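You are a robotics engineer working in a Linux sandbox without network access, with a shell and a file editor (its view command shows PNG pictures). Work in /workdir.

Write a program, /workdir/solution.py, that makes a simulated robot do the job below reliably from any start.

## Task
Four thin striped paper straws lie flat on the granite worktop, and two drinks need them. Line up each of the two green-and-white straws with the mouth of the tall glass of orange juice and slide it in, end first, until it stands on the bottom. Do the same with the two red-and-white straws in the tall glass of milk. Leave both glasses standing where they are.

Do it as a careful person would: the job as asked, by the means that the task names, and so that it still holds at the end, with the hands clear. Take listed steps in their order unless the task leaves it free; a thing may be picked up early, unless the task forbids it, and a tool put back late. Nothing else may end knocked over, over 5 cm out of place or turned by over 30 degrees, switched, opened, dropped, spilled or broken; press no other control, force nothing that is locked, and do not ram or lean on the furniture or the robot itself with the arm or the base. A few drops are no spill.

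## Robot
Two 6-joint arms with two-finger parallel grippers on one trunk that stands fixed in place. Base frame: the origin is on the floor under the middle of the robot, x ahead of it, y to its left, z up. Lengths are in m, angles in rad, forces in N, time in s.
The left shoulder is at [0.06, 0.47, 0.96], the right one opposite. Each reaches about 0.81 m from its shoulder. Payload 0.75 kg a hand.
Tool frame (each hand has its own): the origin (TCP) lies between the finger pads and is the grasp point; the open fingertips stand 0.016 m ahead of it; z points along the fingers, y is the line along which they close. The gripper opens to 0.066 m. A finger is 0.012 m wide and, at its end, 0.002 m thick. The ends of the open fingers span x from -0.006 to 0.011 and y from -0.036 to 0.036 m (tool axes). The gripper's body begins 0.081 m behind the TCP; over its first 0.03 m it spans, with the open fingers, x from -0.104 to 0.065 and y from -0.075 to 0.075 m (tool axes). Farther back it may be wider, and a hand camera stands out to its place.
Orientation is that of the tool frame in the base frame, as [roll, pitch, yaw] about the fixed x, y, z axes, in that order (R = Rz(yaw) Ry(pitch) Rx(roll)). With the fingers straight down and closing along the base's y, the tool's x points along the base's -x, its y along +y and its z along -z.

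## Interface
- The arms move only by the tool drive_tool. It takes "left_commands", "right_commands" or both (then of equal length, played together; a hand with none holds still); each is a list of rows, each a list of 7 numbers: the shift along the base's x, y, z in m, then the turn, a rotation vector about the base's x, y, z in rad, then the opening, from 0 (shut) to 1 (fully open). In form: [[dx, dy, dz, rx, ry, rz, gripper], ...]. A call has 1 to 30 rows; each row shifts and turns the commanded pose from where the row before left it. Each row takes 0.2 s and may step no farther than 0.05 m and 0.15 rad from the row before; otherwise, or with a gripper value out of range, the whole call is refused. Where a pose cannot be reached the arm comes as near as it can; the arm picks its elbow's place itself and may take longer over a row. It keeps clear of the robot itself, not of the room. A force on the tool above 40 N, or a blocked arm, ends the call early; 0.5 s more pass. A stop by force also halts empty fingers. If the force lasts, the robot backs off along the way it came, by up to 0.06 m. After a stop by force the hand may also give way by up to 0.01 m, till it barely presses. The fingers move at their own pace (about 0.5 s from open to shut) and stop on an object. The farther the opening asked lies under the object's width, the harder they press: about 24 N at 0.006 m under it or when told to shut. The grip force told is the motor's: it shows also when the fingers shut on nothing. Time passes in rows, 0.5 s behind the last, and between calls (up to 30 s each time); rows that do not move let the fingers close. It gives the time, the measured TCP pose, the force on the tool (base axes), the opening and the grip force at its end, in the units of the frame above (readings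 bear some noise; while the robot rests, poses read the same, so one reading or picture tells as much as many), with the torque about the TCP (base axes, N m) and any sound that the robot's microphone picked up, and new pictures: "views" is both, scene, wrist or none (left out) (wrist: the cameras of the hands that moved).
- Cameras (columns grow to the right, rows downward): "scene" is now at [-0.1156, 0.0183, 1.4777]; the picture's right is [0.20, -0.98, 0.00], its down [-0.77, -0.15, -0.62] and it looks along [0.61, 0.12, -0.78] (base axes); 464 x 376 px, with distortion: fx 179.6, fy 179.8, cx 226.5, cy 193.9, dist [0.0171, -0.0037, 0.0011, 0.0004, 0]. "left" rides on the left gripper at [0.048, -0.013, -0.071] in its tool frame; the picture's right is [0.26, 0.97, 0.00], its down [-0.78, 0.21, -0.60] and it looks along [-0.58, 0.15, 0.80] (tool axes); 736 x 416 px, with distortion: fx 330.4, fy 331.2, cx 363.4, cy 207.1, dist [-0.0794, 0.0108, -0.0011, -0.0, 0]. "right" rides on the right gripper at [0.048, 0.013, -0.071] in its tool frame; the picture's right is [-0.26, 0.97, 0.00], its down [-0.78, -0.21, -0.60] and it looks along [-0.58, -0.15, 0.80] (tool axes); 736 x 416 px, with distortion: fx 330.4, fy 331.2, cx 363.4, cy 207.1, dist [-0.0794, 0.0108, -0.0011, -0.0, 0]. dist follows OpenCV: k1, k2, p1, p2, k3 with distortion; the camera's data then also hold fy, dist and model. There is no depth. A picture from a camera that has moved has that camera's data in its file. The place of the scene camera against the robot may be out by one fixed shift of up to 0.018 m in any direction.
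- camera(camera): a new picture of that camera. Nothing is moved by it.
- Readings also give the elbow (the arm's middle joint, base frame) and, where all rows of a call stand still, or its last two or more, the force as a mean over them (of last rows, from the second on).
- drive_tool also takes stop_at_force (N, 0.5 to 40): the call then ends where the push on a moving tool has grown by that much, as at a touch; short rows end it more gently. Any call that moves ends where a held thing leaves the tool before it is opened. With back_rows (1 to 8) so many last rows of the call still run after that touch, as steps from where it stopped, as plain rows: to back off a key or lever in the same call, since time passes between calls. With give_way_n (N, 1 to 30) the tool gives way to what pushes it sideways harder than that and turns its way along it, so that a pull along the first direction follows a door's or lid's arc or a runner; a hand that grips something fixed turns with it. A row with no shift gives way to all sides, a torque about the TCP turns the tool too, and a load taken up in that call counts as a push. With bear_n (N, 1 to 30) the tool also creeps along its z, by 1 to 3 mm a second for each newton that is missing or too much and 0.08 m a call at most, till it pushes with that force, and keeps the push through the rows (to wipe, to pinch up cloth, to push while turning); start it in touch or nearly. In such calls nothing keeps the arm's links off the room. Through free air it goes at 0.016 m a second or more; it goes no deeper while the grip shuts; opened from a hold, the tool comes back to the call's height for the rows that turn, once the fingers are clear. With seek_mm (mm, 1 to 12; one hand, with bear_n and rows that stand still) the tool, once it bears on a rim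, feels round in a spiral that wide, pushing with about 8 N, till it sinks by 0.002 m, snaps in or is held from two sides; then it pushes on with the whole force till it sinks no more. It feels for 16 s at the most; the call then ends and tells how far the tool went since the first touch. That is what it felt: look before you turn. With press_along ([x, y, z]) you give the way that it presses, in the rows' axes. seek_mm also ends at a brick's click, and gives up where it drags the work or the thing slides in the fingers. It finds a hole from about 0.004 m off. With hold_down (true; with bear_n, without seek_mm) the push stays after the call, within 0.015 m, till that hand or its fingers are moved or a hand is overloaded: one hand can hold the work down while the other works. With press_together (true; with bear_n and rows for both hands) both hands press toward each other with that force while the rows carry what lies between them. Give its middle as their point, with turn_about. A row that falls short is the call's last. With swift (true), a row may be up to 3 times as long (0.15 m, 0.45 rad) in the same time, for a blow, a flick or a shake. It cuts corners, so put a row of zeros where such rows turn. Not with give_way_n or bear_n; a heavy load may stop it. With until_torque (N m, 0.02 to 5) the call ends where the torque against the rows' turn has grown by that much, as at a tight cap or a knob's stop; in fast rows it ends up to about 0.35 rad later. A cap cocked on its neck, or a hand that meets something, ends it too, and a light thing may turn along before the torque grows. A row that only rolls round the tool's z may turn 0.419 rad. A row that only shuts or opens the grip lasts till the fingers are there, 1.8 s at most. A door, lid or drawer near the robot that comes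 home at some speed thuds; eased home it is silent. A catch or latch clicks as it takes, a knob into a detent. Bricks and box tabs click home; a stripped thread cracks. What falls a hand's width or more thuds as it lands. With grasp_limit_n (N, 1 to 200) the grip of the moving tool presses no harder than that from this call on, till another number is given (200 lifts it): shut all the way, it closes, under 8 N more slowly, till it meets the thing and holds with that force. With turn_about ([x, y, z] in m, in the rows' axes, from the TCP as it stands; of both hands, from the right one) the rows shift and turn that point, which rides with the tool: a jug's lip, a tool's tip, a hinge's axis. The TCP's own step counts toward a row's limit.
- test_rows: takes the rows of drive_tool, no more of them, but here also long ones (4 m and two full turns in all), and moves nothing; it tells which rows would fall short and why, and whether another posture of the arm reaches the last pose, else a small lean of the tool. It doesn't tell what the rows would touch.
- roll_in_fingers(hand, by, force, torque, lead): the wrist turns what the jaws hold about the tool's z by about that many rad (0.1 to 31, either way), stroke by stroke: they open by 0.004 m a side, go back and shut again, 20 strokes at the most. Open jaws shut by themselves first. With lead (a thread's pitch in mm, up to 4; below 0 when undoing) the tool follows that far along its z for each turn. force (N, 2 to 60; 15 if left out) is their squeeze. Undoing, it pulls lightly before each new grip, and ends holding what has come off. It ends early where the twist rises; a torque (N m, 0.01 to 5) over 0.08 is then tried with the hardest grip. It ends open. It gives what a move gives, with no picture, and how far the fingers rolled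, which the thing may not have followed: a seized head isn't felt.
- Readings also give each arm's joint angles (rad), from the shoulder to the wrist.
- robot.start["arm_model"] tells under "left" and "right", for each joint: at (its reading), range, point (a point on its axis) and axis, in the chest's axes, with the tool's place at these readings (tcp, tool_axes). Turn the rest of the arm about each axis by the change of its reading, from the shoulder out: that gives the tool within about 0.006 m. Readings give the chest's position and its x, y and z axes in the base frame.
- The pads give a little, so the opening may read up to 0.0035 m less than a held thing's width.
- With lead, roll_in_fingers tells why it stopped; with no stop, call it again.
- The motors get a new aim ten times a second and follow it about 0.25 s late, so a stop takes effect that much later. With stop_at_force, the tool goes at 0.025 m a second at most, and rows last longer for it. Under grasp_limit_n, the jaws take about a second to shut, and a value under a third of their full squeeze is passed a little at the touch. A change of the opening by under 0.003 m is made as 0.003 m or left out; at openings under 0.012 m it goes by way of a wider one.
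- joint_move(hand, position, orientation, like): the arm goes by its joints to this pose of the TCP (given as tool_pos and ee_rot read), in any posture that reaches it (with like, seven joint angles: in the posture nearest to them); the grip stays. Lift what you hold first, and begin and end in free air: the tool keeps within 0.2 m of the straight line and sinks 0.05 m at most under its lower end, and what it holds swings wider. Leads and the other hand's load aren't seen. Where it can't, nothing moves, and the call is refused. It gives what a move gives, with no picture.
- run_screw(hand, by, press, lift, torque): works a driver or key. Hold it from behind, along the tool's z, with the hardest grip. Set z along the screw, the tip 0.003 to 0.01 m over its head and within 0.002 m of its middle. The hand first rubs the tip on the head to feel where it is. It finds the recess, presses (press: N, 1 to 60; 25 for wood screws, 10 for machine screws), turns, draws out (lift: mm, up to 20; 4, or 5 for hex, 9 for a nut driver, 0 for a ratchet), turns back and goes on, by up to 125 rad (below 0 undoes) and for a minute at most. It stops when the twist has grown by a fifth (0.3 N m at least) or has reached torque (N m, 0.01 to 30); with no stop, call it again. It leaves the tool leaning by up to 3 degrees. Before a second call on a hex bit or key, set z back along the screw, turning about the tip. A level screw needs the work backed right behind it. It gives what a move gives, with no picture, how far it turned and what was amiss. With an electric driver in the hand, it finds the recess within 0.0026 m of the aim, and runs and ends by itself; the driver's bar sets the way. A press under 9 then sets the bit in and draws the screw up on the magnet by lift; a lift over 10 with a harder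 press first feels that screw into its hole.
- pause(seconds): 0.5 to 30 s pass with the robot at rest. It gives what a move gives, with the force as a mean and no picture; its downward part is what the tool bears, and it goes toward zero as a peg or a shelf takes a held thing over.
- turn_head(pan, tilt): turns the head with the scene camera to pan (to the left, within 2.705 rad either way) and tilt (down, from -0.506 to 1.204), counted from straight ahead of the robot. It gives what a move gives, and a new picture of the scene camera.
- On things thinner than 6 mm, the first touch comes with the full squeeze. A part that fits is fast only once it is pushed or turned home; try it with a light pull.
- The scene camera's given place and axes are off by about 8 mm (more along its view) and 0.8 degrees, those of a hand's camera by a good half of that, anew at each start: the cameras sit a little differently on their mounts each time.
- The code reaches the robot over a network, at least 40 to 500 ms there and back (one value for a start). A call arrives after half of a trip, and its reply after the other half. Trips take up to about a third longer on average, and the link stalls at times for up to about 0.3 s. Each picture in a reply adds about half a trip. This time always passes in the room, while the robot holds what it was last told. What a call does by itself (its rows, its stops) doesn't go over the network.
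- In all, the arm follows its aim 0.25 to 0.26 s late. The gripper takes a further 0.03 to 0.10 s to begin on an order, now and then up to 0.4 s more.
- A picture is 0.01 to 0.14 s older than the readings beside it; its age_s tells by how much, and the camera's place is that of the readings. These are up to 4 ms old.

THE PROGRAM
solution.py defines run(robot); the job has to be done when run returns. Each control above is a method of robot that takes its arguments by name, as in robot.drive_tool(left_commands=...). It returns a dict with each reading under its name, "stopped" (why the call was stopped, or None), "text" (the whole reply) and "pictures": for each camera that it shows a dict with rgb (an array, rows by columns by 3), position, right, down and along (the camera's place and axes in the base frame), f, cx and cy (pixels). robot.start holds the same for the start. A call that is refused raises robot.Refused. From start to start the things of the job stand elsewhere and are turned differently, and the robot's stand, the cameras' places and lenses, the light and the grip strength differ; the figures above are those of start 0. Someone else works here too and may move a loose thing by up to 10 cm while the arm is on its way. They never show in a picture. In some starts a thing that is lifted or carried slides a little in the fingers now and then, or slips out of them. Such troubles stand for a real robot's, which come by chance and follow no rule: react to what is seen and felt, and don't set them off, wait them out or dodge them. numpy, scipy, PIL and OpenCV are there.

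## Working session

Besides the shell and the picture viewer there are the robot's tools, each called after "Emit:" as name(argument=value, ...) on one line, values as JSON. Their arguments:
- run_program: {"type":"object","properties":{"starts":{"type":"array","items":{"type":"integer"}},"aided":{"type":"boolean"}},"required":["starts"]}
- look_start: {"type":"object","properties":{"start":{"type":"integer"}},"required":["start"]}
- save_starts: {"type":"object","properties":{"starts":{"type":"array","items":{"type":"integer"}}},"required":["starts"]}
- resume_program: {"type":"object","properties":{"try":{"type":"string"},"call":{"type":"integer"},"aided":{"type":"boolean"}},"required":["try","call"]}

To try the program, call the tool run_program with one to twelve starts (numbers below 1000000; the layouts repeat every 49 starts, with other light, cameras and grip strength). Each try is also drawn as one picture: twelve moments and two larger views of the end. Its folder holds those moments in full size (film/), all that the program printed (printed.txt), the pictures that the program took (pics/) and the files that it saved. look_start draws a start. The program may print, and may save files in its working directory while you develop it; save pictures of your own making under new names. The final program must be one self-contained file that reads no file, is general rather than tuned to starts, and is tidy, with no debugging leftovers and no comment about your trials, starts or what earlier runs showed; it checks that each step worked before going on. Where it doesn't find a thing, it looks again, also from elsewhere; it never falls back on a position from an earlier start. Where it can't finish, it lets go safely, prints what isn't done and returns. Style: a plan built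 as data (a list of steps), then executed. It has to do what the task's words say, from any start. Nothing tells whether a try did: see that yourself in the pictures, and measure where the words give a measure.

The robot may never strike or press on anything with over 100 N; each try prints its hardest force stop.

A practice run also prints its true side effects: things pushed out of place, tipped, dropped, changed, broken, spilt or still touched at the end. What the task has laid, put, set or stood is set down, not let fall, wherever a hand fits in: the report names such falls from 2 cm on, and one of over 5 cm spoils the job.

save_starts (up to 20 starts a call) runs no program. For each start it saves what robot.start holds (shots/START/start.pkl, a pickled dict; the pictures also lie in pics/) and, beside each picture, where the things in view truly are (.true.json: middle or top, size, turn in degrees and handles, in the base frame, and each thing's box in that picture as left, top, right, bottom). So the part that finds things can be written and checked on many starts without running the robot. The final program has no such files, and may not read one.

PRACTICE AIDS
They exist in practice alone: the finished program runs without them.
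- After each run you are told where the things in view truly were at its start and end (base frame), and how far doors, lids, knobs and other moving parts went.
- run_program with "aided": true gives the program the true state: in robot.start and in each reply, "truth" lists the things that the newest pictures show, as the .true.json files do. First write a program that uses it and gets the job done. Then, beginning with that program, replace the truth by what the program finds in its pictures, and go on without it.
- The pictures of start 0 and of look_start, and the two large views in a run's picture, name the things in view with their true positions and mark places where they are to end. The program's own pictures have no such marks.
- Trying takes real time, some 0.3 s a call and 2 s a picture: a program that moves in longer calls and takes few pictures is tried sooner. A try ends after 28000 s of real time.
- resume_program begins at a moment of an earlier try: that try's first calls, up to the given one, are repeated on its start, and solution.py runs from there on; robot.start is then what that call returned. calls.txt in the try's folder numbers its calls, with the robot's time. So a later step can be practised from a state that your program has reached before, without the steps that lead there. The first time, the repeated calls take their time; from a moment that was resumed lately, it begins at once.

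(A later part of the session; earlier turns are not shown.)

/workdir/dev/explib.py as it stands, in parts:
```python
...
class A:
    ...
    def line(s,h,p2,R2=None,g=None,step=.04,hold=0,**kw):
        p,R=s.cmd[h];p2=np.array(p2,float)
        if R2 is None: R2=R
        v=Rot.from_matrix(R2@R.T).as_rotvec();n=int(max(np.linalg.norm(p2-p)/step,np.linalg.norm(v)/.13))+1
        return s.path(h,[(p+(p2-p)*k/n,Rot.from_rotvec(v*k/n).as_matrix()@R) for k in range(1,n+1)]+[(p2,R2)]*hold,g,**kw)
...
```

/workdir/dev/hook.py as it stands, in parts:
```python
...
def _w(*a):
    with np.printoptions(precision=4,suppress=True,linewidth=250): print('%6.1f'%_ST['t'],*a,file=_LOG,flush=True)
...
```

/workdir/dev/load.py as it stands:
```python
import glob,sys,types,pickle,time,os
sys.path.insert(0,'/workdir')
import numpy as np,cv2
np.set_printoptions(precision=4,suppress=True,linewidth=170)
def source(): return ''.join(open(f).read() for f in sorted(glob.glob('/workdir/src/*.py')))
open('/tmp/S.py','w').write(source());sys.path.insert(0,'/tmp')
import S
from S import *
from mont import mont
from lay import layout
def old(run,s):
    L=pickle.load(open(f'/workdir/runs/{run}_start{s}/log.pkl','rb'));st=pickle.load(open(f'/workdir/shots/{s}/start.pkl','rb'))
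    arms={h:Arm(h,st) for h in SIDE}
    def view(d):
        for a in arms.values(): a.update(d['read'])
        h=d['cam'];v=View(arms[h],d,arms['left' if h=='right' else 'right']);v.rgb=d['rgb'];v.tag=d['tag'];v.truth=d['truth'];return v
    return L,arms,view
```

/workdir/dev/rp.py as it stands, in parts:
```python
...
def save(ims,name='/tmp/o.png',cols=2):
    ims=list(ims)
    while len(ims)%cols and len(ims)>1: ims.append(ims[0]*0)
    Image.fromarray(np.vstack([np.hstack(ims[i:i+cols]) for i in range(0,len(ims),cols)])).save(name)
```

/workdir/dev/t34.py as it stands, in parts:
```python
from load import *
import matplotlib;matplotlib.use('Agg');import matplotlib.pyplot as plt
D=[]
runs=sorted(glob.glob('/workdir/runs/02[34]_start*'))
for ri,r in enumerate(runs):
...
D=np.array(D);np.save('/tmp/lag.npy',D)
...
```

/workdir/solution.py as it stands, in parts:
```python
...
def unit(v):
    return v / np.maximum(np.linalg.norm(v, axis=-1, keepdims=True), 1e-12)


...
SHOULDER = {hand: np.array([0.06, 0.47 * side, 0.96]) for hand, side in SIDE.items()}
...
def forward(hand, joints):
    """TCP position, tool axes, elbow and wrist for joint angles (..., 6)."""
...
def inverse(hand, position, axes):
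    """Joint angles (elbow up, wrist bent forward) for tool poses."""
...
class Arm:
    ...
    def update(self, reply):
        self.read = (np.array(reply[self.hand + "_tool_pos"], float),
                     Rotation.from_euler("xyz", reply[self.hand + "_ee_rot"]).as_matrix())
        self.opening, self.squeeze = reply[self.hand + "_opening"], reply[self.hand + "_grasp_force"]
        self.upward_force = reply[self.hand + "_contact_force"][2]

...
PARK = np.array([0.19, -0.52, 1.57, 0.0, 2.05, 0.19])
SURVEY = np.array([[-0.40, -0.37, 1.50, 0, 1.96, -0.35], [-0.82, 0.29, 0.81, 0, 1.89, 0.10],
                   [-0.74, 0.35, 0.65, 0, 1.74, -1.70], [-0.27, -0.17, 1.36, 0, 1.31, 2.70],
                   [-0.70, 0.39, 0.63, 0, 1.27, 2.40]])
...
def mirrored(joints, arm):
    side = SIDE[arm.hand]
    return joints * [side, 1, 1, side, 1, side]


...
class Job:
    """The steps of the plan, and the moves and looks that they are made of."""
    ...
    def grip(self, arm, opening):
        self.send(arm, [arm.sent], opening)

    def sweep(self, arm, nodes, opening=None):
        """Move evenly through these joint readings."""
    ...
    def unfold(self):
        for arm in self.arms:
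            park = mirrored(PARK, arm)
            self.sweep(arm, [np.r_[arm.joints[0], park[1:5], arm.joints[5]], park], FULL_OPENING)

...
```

View /tmp/o.png

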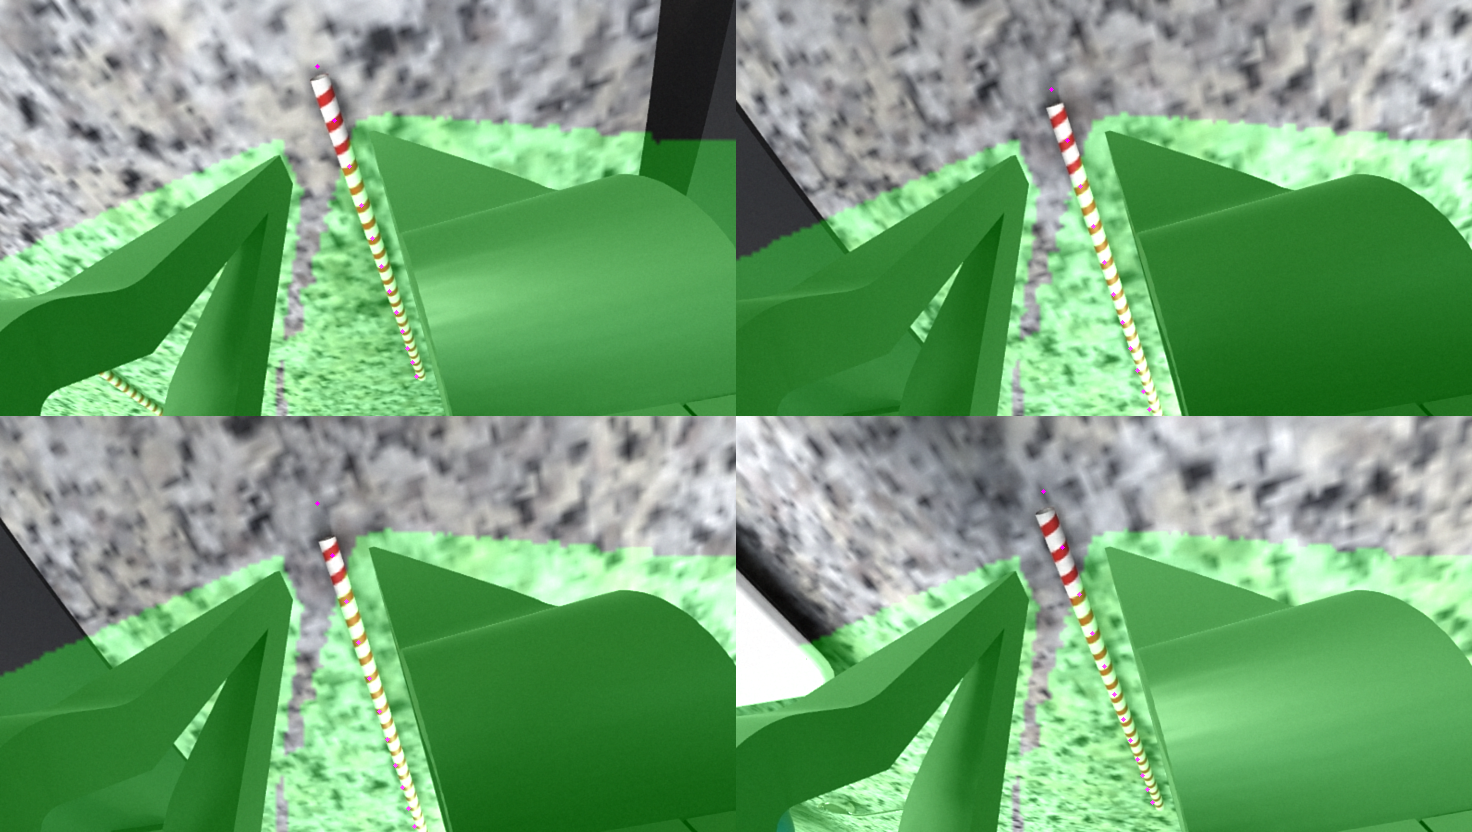

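```bash
cd /workdir/dev && cat > plot.py <<'E'
import numpy as np,cv2
from PIL import Image
COL=[tuple(int(v) for v in cv2.cvtColor(np.uint8([[[(i*47)%180,255,200]]]),cv2.COLOR_HSV2RGB)[0,0]) for i in range(64)]
def scat(x,y,c,xr,yr,title,W=260,H=260):
    im=np.full((H,W,3),255,np.uint8);fx=lambda v:int((np.clip(v,*xr)-xr[0])/(xr[1]-xr[0])*(W-9))+4;fy=lambda v:H-5-int((np.clip(v,*yr)-yr[0])/(yr[1]-yr[0])*(H-9))
    for g in np.linspace(*yr,7): cv2.line(im,(0,fy(g)),(W,fy(g)),(220,220,220))
    cv2.line(im,(fx(0),0),(fx(0),H),(150,150,150));cv2.line(im,(0,fy(0)),(W,fy(0)),(150,150,150));cv2.rectangle(im,(0,0),(W-1,H-1),(0,0,0))
    for a,b,k in zip(x,y,c): cv2.circle(im,(fx(a),fy(b)),1,COL[int(k)%64],-1)
    cv2.putText(im,title,(4,14),0,.42,(0,0,0));return im
def grid(rows,f='/tmp/o.png'): Image.fromarray(np.vstack([np.hstack(r) for r in rows])).save(f)
E
python - <<'E'
s=open('t34.py').read().replace("import matplotlib;matplotlib.use('Agg');import matplotlib.pyplot as plt","from plot import *")
s=s[:s.index('fig,ax')]+'''big=D[:,2]>3;r=(-.06,.06)
grid([[scat(D[big,15+j],D[big,9+j],D[big,0],(-.03,.03),r,'q%d lag vs last row (sweeps)'%j) for j in range(6)],
[scat(D[~big,21+j],D[~big,9+j],D[~big,0],r,r,'lag vs moved (nudges)') for j in range(6)],
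[scat(D[~big,27+j],D[~big,21+j],D[~big,0],r,r,'moved vs commanded') for j in range(6)]])
'''
open('t34.py','w').write(s)
E
python t34.py
```

```text
Traceback (most recent call last):
  File "/workdir/dev/t34.py", line 6, in <module>
    EV,C=pickle.load(open(r+'/log.pkl','rb'))
                     ~~~~^^^^^^^^^^^^^^^^^^^
FileNotFoundError: [Errno 2] No such file or directory: '/workdir/runs/023_start1/log.pkl'
```

View /tmp/o.png

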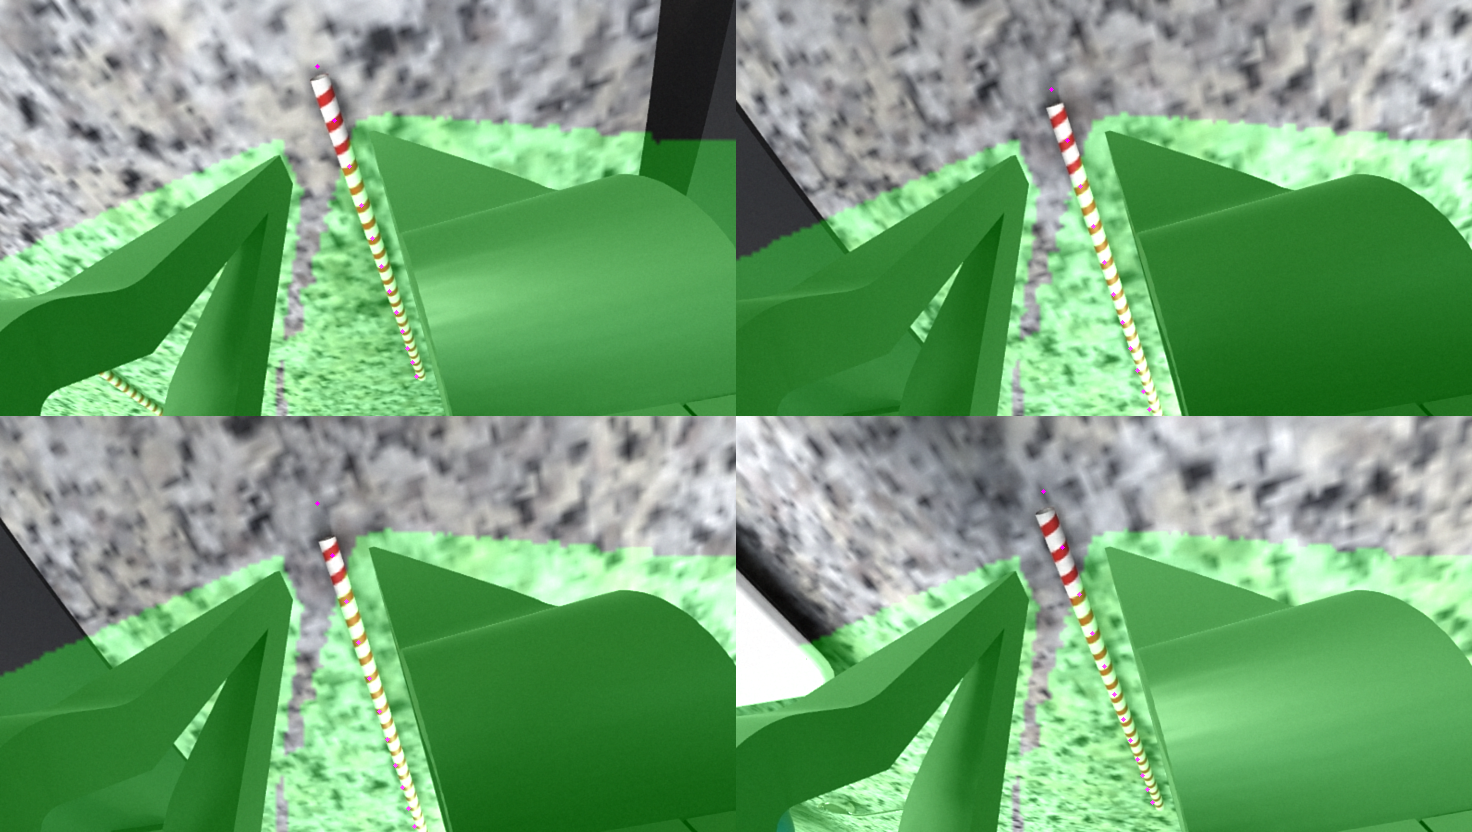

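```bash
cd /workdir/dev && sed -i "s#glob.glob('/workdir/runs/02\[34\]_start\*'))#os.path.dirname(f) for f in glob.glob('/workdir/runs/02[34]_start*/log.pkl'))#" t34.py && python t34.py && echo ok
```

```text
ok
```

View /tmp/o.png

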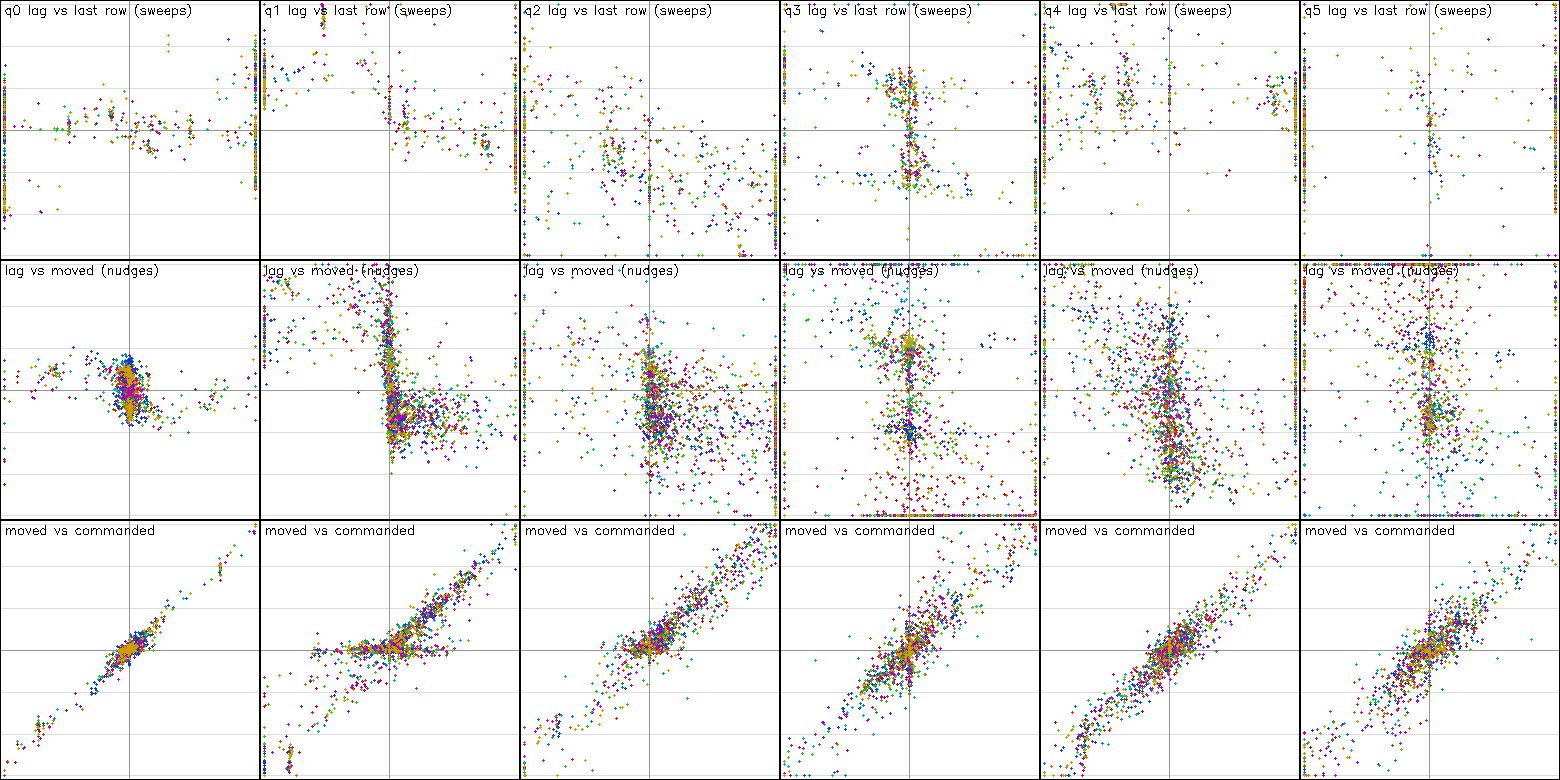

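```bash
cd /workdir && cat > dev/exp_sync.py <<'E'

def _exp(robot):
    job=Job(robot);job.unfold()
    def show(tag,arm):
        s=inverse(arm.hand,*arm.sent);q=inverse(arm.hand,*arm.read)
        _w('EXP',tag,arm.hand,'jlag',(q-s).round(3),'q',q.round(2))
    def sync(arm,q):
        p,R,_,_=forward(arm.hand,q);t=_ST['t']
        try: rep=robot.joint_move(hand=arm.hand,position=p.tolist(),orientation=Rotation.from_matrix(R).as_euler('xyz').tolist(),like=np.insert(q,2,0).tolist())
        except robot.Refused as e: _w('EXP refused',e);return
        for a in job.arms:a.update(rep)
        arm.sent=(p,R);_w('EXP sync took',round(_ST['t']-t,2),rep['stopped'],[l for l in rep['text'].split('\n') if not l.startswith(('t:','left_','right_','chest','head'))]);show('synced',arm)
    def tour(arm,tag):
        for q in [SURVEY[0],SURVEY[1],SURVEY[2],SURVEY[0],PARK]:
            job.sweep(arm,[mirrored(q,arm)]);show(tag,arm)
    for arm in job.arms:
        show('park',arm);tour(arm,'before')
        sync(arm,mirrored(PARK,arm));tour(arm,'after')
        far=mirrored(np.array([-0.5,0.45,0.55,0,1.5,0]),arm)
        job.sweep(arm,[far]);show('far',arm)
        sync(arm,inverse(arm.hand,*arm.read));job.grip(arm,.03);show('grip',arm)
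        job.sweep(arm,[far]);show('far',arm)
        out=unit(forward(arm.hand,far)[3]-SHOULDER[arm.hand])
        for d in (.03,-.03):
            rep=robot.drive_tool(**{arm.hand+'_commands':[list(d*out/2)+[0,0,0,.5]]*2});arm.update(rep);_w('EXP',rep['stopped'],rep[arm.hand+'_joint angles'],[l for l in rep['text'].split('\n') if 'reach' in l]);show('out',arm)
        sync(arm,far);job.sweep(arm,[mirrored(PARK,arm)]);show('park',arm)
_run=_exp
E
cat src/*.py dev/hook.py dev/exp_sync.py > solution.py
```

```text
(no output)
```

Emit:
run_program(starts=[31,1], aided=true)

```text
start 31: the program ran to its end; ended at 79 s after 40 calls; force stops 0; side effects: none; picture: runs/027_start31/film.png
truly, at the start (base frame, m): paper straw middle [0.511, 0.231, 0.903], turned 114.0 degrees; glass top [0.675, 0.147, 0.914], turned 27.0 degrees; paper straw middle [0.515, 0.057, 0.903], turned 39.0 degrees; paper straw middle [0.46, -0.119, 0.903], turned -38.0 degrees; glass top [0.658, -0.026, 0.914], turned -91.0 degrees; paper straw middle [0.596, -0.235, 0.903], turned 11.0 degrees; tall glass middle [0.675, 0.147, 0.975], turned 27.0 degrees; tall glass middle [0.658, -0.026, 0.975], turned -91.0 degrees
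truly, at the end (base frame, m): paper straw middle [0.511, 0.231, 0.903], turned 114.0 degrees; glass top [0.675, 0.147, 0.914], turned 27.0 degrees; paper straw middle [0.515, 0.057, 0.903], turned 39.0 degrees; paper straw middle [0.46, -0.119, 0.903], turned -38.0 degrees; glass top [0.658, -0.026, 0.914], turned -91.0 degrees; paper straw middle [0.596, -0.235, 0.903], turned 11.0 degrees
truly, parts that move: dial turns from 0 (shut) to 355 (open) degrees: 0 at the start, 0 to 0 on the way, 0 at the end; kitchen scale tare button slides from 0 (shut) to 2 (open) mm: -0 at the start, -0 to -0 on the way, -0 at the end; top island storage unit drawer slides from 0 (shut) to 475 (open) mm: 0 at the start, 0 to 0 on the way, 0 at the end

start 1: the program ran to its end; ended at 85 s after 40 calls; force stops 0; side effects: none; picture: runs/027_start1/film.png
truly, at the start (base frame, m): paper straw middle [0.381, 0.133, 0.903], turned 173.0 degrees; glass top [0.554, 0.013, 0.914], turned -47.0 degrees; paper straw middle [0.327, 0.049, 0.903], turned -20.0 degrees; paper straw middle [0.374, -0.251, 0.903], turned -94.0 degrees; glass top [0.421, -0.053, 0.914], turned 67.0 degrees; paper straw middle [0.601, -0.175, 0.903], turned 84.0 degrees; tall glass middle [0.421, -0.053, 0.975], turned 67.0 degrees; tall glass middle [0.554, 0.013, 0.975], turned -47.0 degrees; top island storage unit drawer middle [0.502, -0.17, 0.78], slid to 0.0 (shut 0.0, open 0.475); dial middle [0.61, -0.38, 0.948], turned to 0.0 degrees (shut 0.0, open 355.0); kitchen timer middle [0.61, -0.38, 0.917], turned -80.0 degrees
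truly, at the end (base frame, m): paper straw middle [0.381, 0.133, 0.903], turned 173.0 degrees; glass top [0.554, 0.013, 0.914], turned -47.0 degrees; paper straw middle [0.327, 0.049, 0.903], turned -20.0 degrees; paper straw middle [0.374, -0.251, 0.903], turned -94.0 degrees; glass top [0.421, -0.053, 0.914], turned 67.0 degrees; paper straw middle [0.601, -0.175, 0.903], turned 84.0 degrees
truly, parts that move: top island storage unit drawer slides from 0 (shut) to 475 (open) mm: 0 at the start, 0 to 0 on the way, 0 at the end; dial turns from 0 (shut) to 355 (open) degrees: 0 at the start, 0 to 0 on the way, 0 at the end; kitchen scale tare button slides from 0 (shut) to 2 (open) mm: -0 at the start, -0 to -0 on the way, -0 at the end
```

```bash
cd /workdir && grep -h "EXP\|Error\|Trace" runs/027_start31/dev.txt | cut -c1-250; echo; grep -h "EXP" runs/027_start1/dev.txt | cut -c1-250 | head -22
```

```text
   6.8 EXP park left jlag [ 0.023  0.013 -0.025 -0.017  0.015  0.015] q [ 0.21 -0.51  1.54 -0.02  2.06  0.2 ]
   8.2 EXP before left jlag [ 0.026 -0.004 -0.013 -0.008  0.015  0.02 ] q [-0.37 -0.37  1.49 -0.01  1.97 -0.33]
  10.5 EXP before left jlag [ 0.013 -0.001 -0.004 -0.017  0.011 -0.002] q [-0.81  0.29  0.81 -0.02  1.9   0.1 ]
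  14.1 EXP before left jlag [-0.01   0.007 -0.019  0.017  0.02   0.002] q [-0.75  0.36  0.63  0.02  1.76 -1.7 ]
  16.5 EXP before left jlag [ 0.011  0.028 -0.028 -0.011  0.     0.002] q [-0.39 -0.34  1.47 -0.01  1.96 -0.35]
  17.9 EXP before left jlag [ 0.015  0.019 -0.028 -0.016  0.012  0.014] q [ 0.2  -0.5   1.54 -0.02  2.06  0.2 ]
  18.7 EXP sync took 0.8 None []
  18.7 EXP synced left jlag [ 0.008  0.015  0.001 -0.007  0.003  0.006] q [ 0.2  -0.51  1.57 -0.01  2.05  0.2 ]
  20.1 EXP after left jlag [ 0.004 -0.009  0.024  0.001  0.002  0.003] q [-0.4  -0.38  1.52  0.    1.96 -0.35]
  22.6 EXP after left jlag [ 0.005 -0.003  0.029 -0.    -0.008  0.003] q [-0.82  0.29  0.84 -0.    1.88  0.1 ]
  26.2 EXP after left jlag [-0.002  0.009  0.003 -0.001  0.011  0.006] q [-0.74  0.36  0.65 -0.    1.75 -1.69]
  28.6 EXP after left jlag [-0.004  0.022 -0.003 -0.    -0.002 -0.011] q [-0.4  -0.35  1.5  -0.    1.96 -0.36]
  30.2 EXP after left jlag [-0.01   0.026 -0.011  0.     0.003 -0.006] q [ 0.18 -0.49  1.56  0.    2.05  0.18]
  33.6 EXP far left jlag [ 0.002  0.017 -0.014  0.001  0.026  0.   ] q [-0.5   0.47  0.54  0.    1.53  0.  ]
  34.5 EXP sync took 0.9 None []
  34.5 EXP synced left jlag [-0.001  0.001  0.015  0.001 -0.005 -0.002] q [-0.5   0.47  0.55  0.    1.52 -0.  ]
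  35.6 EXP grip left jlag [-0.001  0.011  0.001  0.002  0.005 -0.002] q [-0.5   0.48  0.54  0.    1.53 -0.  ]
  36.4 EXP far left jlag [ 0.002  0.028 -0.008  0.002  0.015 -0.001] q [-0.5   0.48  0.54  0.    1.51 -0.  ]
  37.7 EXP None [0.499, 0.616, 0.0, 0.237, -0.003, 1.665, 0.0] ['left hand out of reach, approached as far as the arm can: row 1 (row 1: the arm is stretched; short by 0.006 m and 0.0 rad)']
  37.7 EXP out left jlag [ 0.001  0.157 -0.296  0.002  0.156 -0.001] q [-0.5   0.61  0.25  0.    1.66 -0.  ]
  38.8 EXP None [0.499, 0.356, 0.0, 0.826, -0.003, 1.368, 0.002] []
  38.8 EXP out left jlag [ 0.    -0.094  0.276  0.003 -0.133 -0.002] q [-0.5   0.36  0.83  0.    1.37 -0.  ]
  39.9 EXP sync took 1.1 None []
  39.9 EXP synced left jlag [ 0.001  0.001  0.019  0.003 -0.005 -0.002] q [-0.5   0.45  0.57  0.    1.49 -0.  ]
  43.3 EXP park left jlag [-0.013  0.017 -0.002  0.002 -0.005 -0.011] q [ 0.18 -0.5   1.57  0.    2.05  0.18]
  43.3 EXP park right jlag [-0.041  0.014 -0.045  0.024  0.031 -0.031] q [-0.23 -0.51  1.53  0.02  2.08 -0.22]
  44.7 EXP before right jlag [-0.032 -0.002 -0.019  0.018  0.02  -0.024] q [ 0.37 -0.37  1.48  0.02  1.98  0.33]
  47.0 EXP before right jlag [-0.014  0.003 -0.02   0.022  0.03   0.   ] q [ 0.81  0.29  0.79  0.02  1.92 -0.1 ]
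  50.6 EXP before right jlag [ 0.008  0.005 -0.018 -0.015  0.021 -0.006] q [ 0.75  0.35  0.63 -0.01  1.76  1.69]
  53.0 EXP before right jlag [-0.003  0.022 -0.038  0.013  0.013  0.003] q [ 0.4  -0.35  1.46  0.01  1.97  0.35]
  54.4 EXP before right jlag [-0.008  0.03  -0.042  0.016  0.018 -0.004] q [-0.2  -0.49  1.53  0.02  2.07 -0.19]
  55.3 EXP sync took 0.9 None []
  55.3 EXP synced right jlag [-0.006  0.018 -0.003  0.003  0.004 -0.004] q [-0.2  -0.5   1.57  0.    2.05 -0.19]
  56.7 EXP after right jlag [-0.009 -0.005  0.018 -0.002  0.002 -0.003] q [ 0.39 -0.38  1.52 -0.    1.96  0.35]
  58.9 EXP after right jlag [-0.007 -0.007  0.029  0.002 -0.001  0.005] q [ 0.81  0.28  0.84  0.    1.89 -0.1 ]
  62.7 EXP after right jlag [ 0.003  0.005  0.015 -0.001  0.004 -0.006] q [ 0.74  0.35  0.66 -0.    1.74  1.69]
  65.1 EXP after right jlag [ 0.006  0.019  0.001 -0.001 -0.005  0.01 ] q [ 0.41 -0.35  1.5  -0.    1.95  0.36]
  66.5 EXP after right jlag [ 0.005  0.013 -0.003 -0.002  0.003  0.   ] q [-0.19 -0.51  1.57 -0.    2.05 -0.19]
  70.1 EXP far right jlag [-0.     0.004  0.012 -0.002  0.009 -0.002] q [ 0.5   0.45  0.56 -0.    1.51 -0.  ]
  70.9 EXP sync took 0.8 None []
  70.9 EXP synced right jlag [ 0.001  0.001  0.015 -0.001 -0.007  0.001] q [ 0.5   0.46  0.58 -0.    1.5  -0.  ]
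  71.9 EXP grip right jlag [ 0.001  0.006  0.007 -0.     0.004  0.   ] q [ 0.5   0.46  0.57 -0.    1.51 -0.  ]
  72.7 EXP far right jlag [ 0.001  0.016  0.001 -0.003  0.009 -0.001] q [ 0.5   0.47  0.55 -0.    1.51 -0.  ]
  73.5 EXP None [0.501, 0.597, 0.0, 0.276, -0.002, 1.641, -0.003] ['right hand out of reach, approached as far as the arm can: row 1 (row 1: the arm is stretched; short by 0.005 m and 0.0 rad)']
  73.5 EXP out right jlag [ 0.     0.149 -0.278 -0.001  0.143 -0.004] q [ 0.5   0.6   0.27 -0.    1.64 -0.  ]
  74.6 EXP None [0.501, 0.358, 0.0, 0.824, -0.002, 1.367, -0.002] []
  74.6 EXP out right jlag [ 0.001 -0.092  0.272 -0.003 -0.132 -0.001] q [ 0.5   0.36  0.82 -0.    1.37 -0.  ]
  75.7 EXP sync took 1.1 None []
  75.7 EXP synced right jlag [ 0.001 -0.001  0.023 -0.003 -0.006 -0.001] q [ 0.5   0.45  0.57 -0.    1.49 -0.  ]
  79.1 EXP park right jlag [ 0.007  0.024 -0.011 -0.002 -0.002  0.005] q [-0.18 -0.5   1.56 -0.    2.05 -0.19]

   7.3 EXP park left jlag [ 0.044  0.012 -0.039 -0.028  0.024  0.031] q [ 0.23 -0.51  1.53 -0.03  2.07  0.22]
   8.8 EXP before left jlag [ 0.029 -0.007 -0.019 -0.021  0.024  0.016] q [-0.37 -0.38  1.48 -0.02  1.98 -0.33]
  11.2 EXP before left jlag [ 0.016  0.002 -0.017 -0.025  0.028 -0.003] q [-0.8   0.29  0.79 -0.02  1.92  0.1 ]
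  14.9 EXP before left jlag [-0.005  0.005 -0.022  0.011  0.021  0.009] q [-0.75  0.35  0.63  0.01  1.76 -1.69]
  17.4 EXP before left jlag [ 0.016  0.019 -0.036 -0.017  0.011  0.01 ] q [-0.38 -0.35  1.46 -0.02  1.97 -0.34]
  19.0 EXP before left jlag [ 0.019  0.023 -0.042 -0.025  0.022  0.008] q [ 0.21 -0.5   1.53 -0.03  2.07  0.2 ]
  20.0 EXP sync took 1.0 None []
  20.0 EXP synced left jlag [ 0.006  0.018 -0.003 -0.006  0.006  0.003] q [ 0.2  -0.5   1.57 -0.01  2.06  0.19]
  21.5 EXP after left jlag [ 0.009 -0.007  0.023 -0.002  0.002  0.007] q [-0.39 -0.38  1.52 -0.    1.96 -0.34]
  23.8 EXP after left jlag [ 0.008 -0.003  0.025  0.    -0.002 -0.   ] q [-0.81  0.29  0.83  0.    1.89  0.1 ]
  27.6 EXP after left jlag [-0.003  0.002  0.016 -0.001  0.003  0.004] q [-0.74  0.35  0.67 -0.    1.74 -1.7 ]
  30.1 EXP after left jlag [-0.01   0.026 -0.008 -0.001 -0.002 -0.013] q [-0.41 -0.34  1.49 -0.    1.96 -0.36]
  31.6 EXP after left jlag [-0.009  0.016  0.008 -0.002 -0.012 -0.01 ] q [ 0.18 -0.5   1.58 -0.    2.04  0.18]
  35.2 EXP far left jlag [ 0.005  0.007  0.011 -0.001  0.009  0.004] q [-0.5   0.46  0.56 -0.    1.51  0.  ]
  36.1 EXP sync took 0.9 None []
  36.1 EXP synced left jlag [-0.003  0.004  0.007  0.002 -0.    -0.002] q [-0.5   0.46  0.57  0.    1.51  0.  ]
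  37.3 EXP grip left jlag [-0.002  0.007  0.015  0.001 -0.005 -0.002] q [-0.5   0.46  0.58 -0.    1.5   0.  ]
  38.2 EXP far left jlag [ 0.003  0.012  0.023 -0.001 -0.     0.003] q [-0.5   0.46  0.57 -0.    1.5   0.  ]
  39.7 EXP None [0.499, 0.607, 0.0, 0.258, -0.002, 1.651, -0.003] ['left hand out of reach, approached as far as the arm can: row 1 (row 1: the arm is stretched; short by 0.006 m and 0.0 rad)']
  39.7 EXP out left jlag [ 0.001  0.16  -0.3    0.002  0.154  0.003] q [-0.5   0.61  0.25  0.    1.65  0.  ]
  40.8 EXP None [0.499, 0.356, 0.0, 0.82, -0.002, 1.37, -0.003] []
  40.8 EXP out left jlag [ 0.001 -0.093  0.269  0.    -0.13   0.005] q [-0.5   0.36  0.82  0.    1.37  0.  ]
```

```bash
cd /workdir && grep -n "PRINT\|REPLY" runs/024_start8/dev.txt | cut -c1-200 | head -5; n=$(grep -n "REPLY" runs/024_start8/dev.txt | head -1 | cut -d: -f1); sed -n $((n-16)),$((n+22))p runs/024_start8/dev.txt | cut -c1-220; grep -h "touch at" runs/02[346]*/dev.txt | awk '{printf "%.1f ", $NF*1000}' | fold -w 200
```

```text
75:  86.7    REPLY None ['heard: thud']
85:  95.7 PRINT stand green straw 1 in the juice: the straw is not seen in the fingers
255: 243.3 PRINT stand green straw 2 in the juice: no green straw is within reach
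262: 243.3 PRINT stand green straw 2 in the juice: no green straw is within reach
269: 243.3 PRINT stand green straw 2 in the juice: no green straw is within reach
  72.9         miss [-0.1 -0.4  1.8] [-0.2  0.  -0. ]
  73.8    #35 l p [0.3611 0.0392 0.9168] lag [-2.   0.8  6.5] [-0.  -0.8 -0.2] F 17 op 26.0/26.2/0.5  q [-0.96  0.64  1.08 -0.    1.41 -1.98]
  73.8         miss [ 1.1 -0.7  0.9] [-0.2  0.   0.1]
  74.7    #36 l p [0.3609 0.0394 0.9168] lag [-1.1  0.2 10.6] [-0.6 -1.2 -0.1] F 18 op 26.0/25.9/0.0  q [-0.96  0.63  1.1   0.    1.39 -1.98]
  74.7         miss [ 1.  -0.7  4. ] [-0.6 -0.5  0.1]
  75.5    #37 l p [0.3596 0.0409 0.9168] lag [-2.4  1.8  4.3] [-0.1 -0.9 -0.1] F -1 op 26.0/25.6/0.0  q [-0.96  0.63  1.1   0.    1.4  -1.98]
  75.5   touch at 0.0008003078855619572
  76.6    #38 l p [0.3591 0.0418 0.9169] lag [-2.8  2.7  4.3] [ 0.1 -0.8 -0.1] F -0 op 12.0/11.8/0.1  q [-0.96  0.64  1.1   0.    1.41 -1.98]
  76.6 CLOSE_ON_STRAW []
  77.4    #39 l p [0.3593 0.0418 0.9169] lag [-2.6  2.7  4.3] [ 0.3 -0.9 -0.1] F 1 op 5.6/5.8/1.2  q [-0.96  0.64  1.1   0.01  1.41 -1.98]
  78.2    #40 l p [0.3584 0.043  0.933 ] lag [-3.5  3.9 -4.7] [ 1.3 -0.4 -0.2] F -4 op 5.6/5.8/1.0  q [-0.96  0.64  1.04  0.01  1.49 -1.98]
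  78.2         miss [-1.   1.4 -8.9] [ 0.9  0.6 -0. ]
  79.3    #41 l p [0.3593 0.0417 0.992 ] lag [-2.7  2.7 -5.6] [ 1.  -0.6 -0.2] F -9 op 5.6/5.8/0.6 foot [0.4511 0.1909 0.9814] q [-0.96  0.64  0.84  0.01  1.68 -1.98]
  79.3         miss [ 1.  -1.4 -1.3] [-0.3 -0.2 -0.1]
  79.3 LINE_UP ['green']
  79.3 PARK []
  86.7    REPLY None ['heard: thud']
  89.3    #43 l p [0.6054 0.1284 1.2595] lag [-1.5  0.9  4.9] [-0.6  1.1  1.2] F 6 op 5.6/5.4/0.0 foot [0.6127 0.1245 1.0842] q [-0.71  0.37  1.04  1.23  0.54  1.93]
  90.4    #44 l p [0.6092 0.1264 1.2513] lag [ 0.4 -0.6  1. ] [0.2 1.1 1. ] F 7 op 5.6/5.4/0.1 foot [0.6198 0.1263 1.0762] q [-0.7   0.37  1.07  1.3   0.49  1.88]
  90.4         miss [ 1.7  0.9 -3.8] [ 0.8  0.1 -0.2]
  90.4 LOOK_AT []
  95.7    #45 r p [ 0.5715 -0.0835  1.1879] lag [ 0.4 -2.7 -4.6] [-1.5  1.  -0.9] F -5 op 66.0/65.9/0.0  q [0.4  0.52 1.11 1.72 0.93 1.2 ]
  95.7    #46 PIC right ties 8 off [-0.3  0.3 -0.7] [-0.09 -0.06  0.04]
  95.7    find_glass [46] juice -> [0.6165, 0.1196, 1.05]
  95.7    #47 PIC left ties 0 off [0. 0. 0.] [-0.  0. -0.]
  95.7    find_held [46, 47] green -> None
  95.7 PRINT stand green straw 1 in the juice: the straw is not seen in the fingers
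  95.7 RECOVER []
  97.6    #48 l p [0.6096 0.1262 1.2486] lag [ 0.8 -0.9 -1.7] [0.6 1.1 1.1] F 4 op 5.6/5.4/0.1 foot [0.6201 0.1272 1.0734] q [-0.7   0.37  1.08  1.31  0.49  1.88]
  98.4    #49 l p [0.6097 0.1261 1.2484] lag [ 0.9 -1.  -1.9] [0.6 1.2 1.1] F 3 op 5.6/5.4/0.1 foot [0.6201 0.1271 1.0732] q [-0.7   0.37  1.08  1.31  0.49  1.88]
  99.2    #50 l p [0.6097 0.1261 1.2481] lag [ 0.9 -1.  -2.2] [0.6 1.2 1.1] F 3 op 5.6/5.4/0.1 foot [0.6201 0.1271 1.0729] q [-0.7   0.37  1.08  1.31  0.49  1.87]
  99.2 LOOK_AT []
 101.1    #51 r p [ 0.4987 -0.0096  1.3063] lag [ 14.2   7.6 -28.5] [-2.   3.1 -1.1] F -8 op 66.0/65.9/0.1  q [0.66 0.36 0.98 1.37 0.51 1.27]
 101.1    #52 PIC right ties 8 off [ 0.2 -0.2  0.5] [-0.01  0.04 -0.  ]
 101.1    #53 PIC left ties 0 off [-0.  0.  0.] [-0. -0. -0.]
 101.1    find_held [52, 53] green -> None
 101.1 INSPECT_GLASS ['green']
 101.1 LOOK_AT []
 104.0    #54 l p [0.4587 0.1901 1.1863] lag [ 6.4 -3.4 -9.3] [1.4 1.6 1.3] F 5 op 66.0/65.8/0.0  q [-0.81 -0.17  1.84  1.26  0.52  1.93]
-2.5 2.0 2.2 2.1 -6.4 -1.0 -7.0 2.1 1.2 -2.1 1.5 21.5 -0.9 0.1 -0.0 -2.3 -1.1 -1.1 -4.5 -1.0 -1.4 3.2 0.4 -3.4 2.9 1.8 2.0 0.0 -4.3 1.4 4.8 -0.0 3.5 -1.5 -0.2 -0.5 5.7 2.6 -1.2 -0.6 -4.0 -0.8 -0.7 0.8
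 -0.3 -2.2 16.9 -0.7 1.1 3.4 1.6 -0.2 -2.5 -4.5 -0.9 -1.7 -1.1 -0.5 -5.0 2.1 0.0 -4.6 -1.7 1.9 0.8 -0.1 -0.2 3.2 -1.6 0.7 -5.1 -0.2 2.4 0.4 0.6 -2.9 -3.8 -0.9 -5.6 1.2 0.6 -3.2 0.7 -0.8 -3.5 0.4 -1.1 
-7.1 0.7 -4.9 -0.1 -6.7 -1.5 -3.9 -1.0 -3.9 5.0 2.0 4.9 1.9 -7.1 -0.2 -3.6 2.1 1.2 -4.4 -1.0 -5.2 7.0 4.3 -3.2 -0.4 -4.9 3.4 1.5 -4.4 -1.0 -1.3 -1.2 -7.6 -0.8 -1.0 1.5 -0.8 1.0 -0.5 1.5 -1.5 1.0 -1.5 
-2.2 -1.8 -4.0 -0.8 1.9 0.8 -0.8 2.2 1.0 -0.4 2.1 1.1 -0.7 -0.7 -3.7 1.9 -5.7 1.9 1.1 1.7 0.9 -0.5 1.8 0.8 -0.8 2.1 1.1 -2.7 -5.8 -1.2 -3.2 -0.6 -3.7 1.3 -3.9 0.8 0.1 -4.7 0.2 0.3 1.5 0.0 1.8 0.8 7.5 
4.7 7.2 4.2 -5.8 1.8 0.6 0.9 -3.4 1.3 3.9 1.7 0.2 -1.3 2.0 1.2 -0.2 1.3 5.9 4.8 3.1 1.6 -1.3 -2.3 -2.1 -2.1 -1.9 0.3 2.2 -3.0 -1.7 0.2 0.1 0.9 1.3 8.0 5.3 0.6 
```

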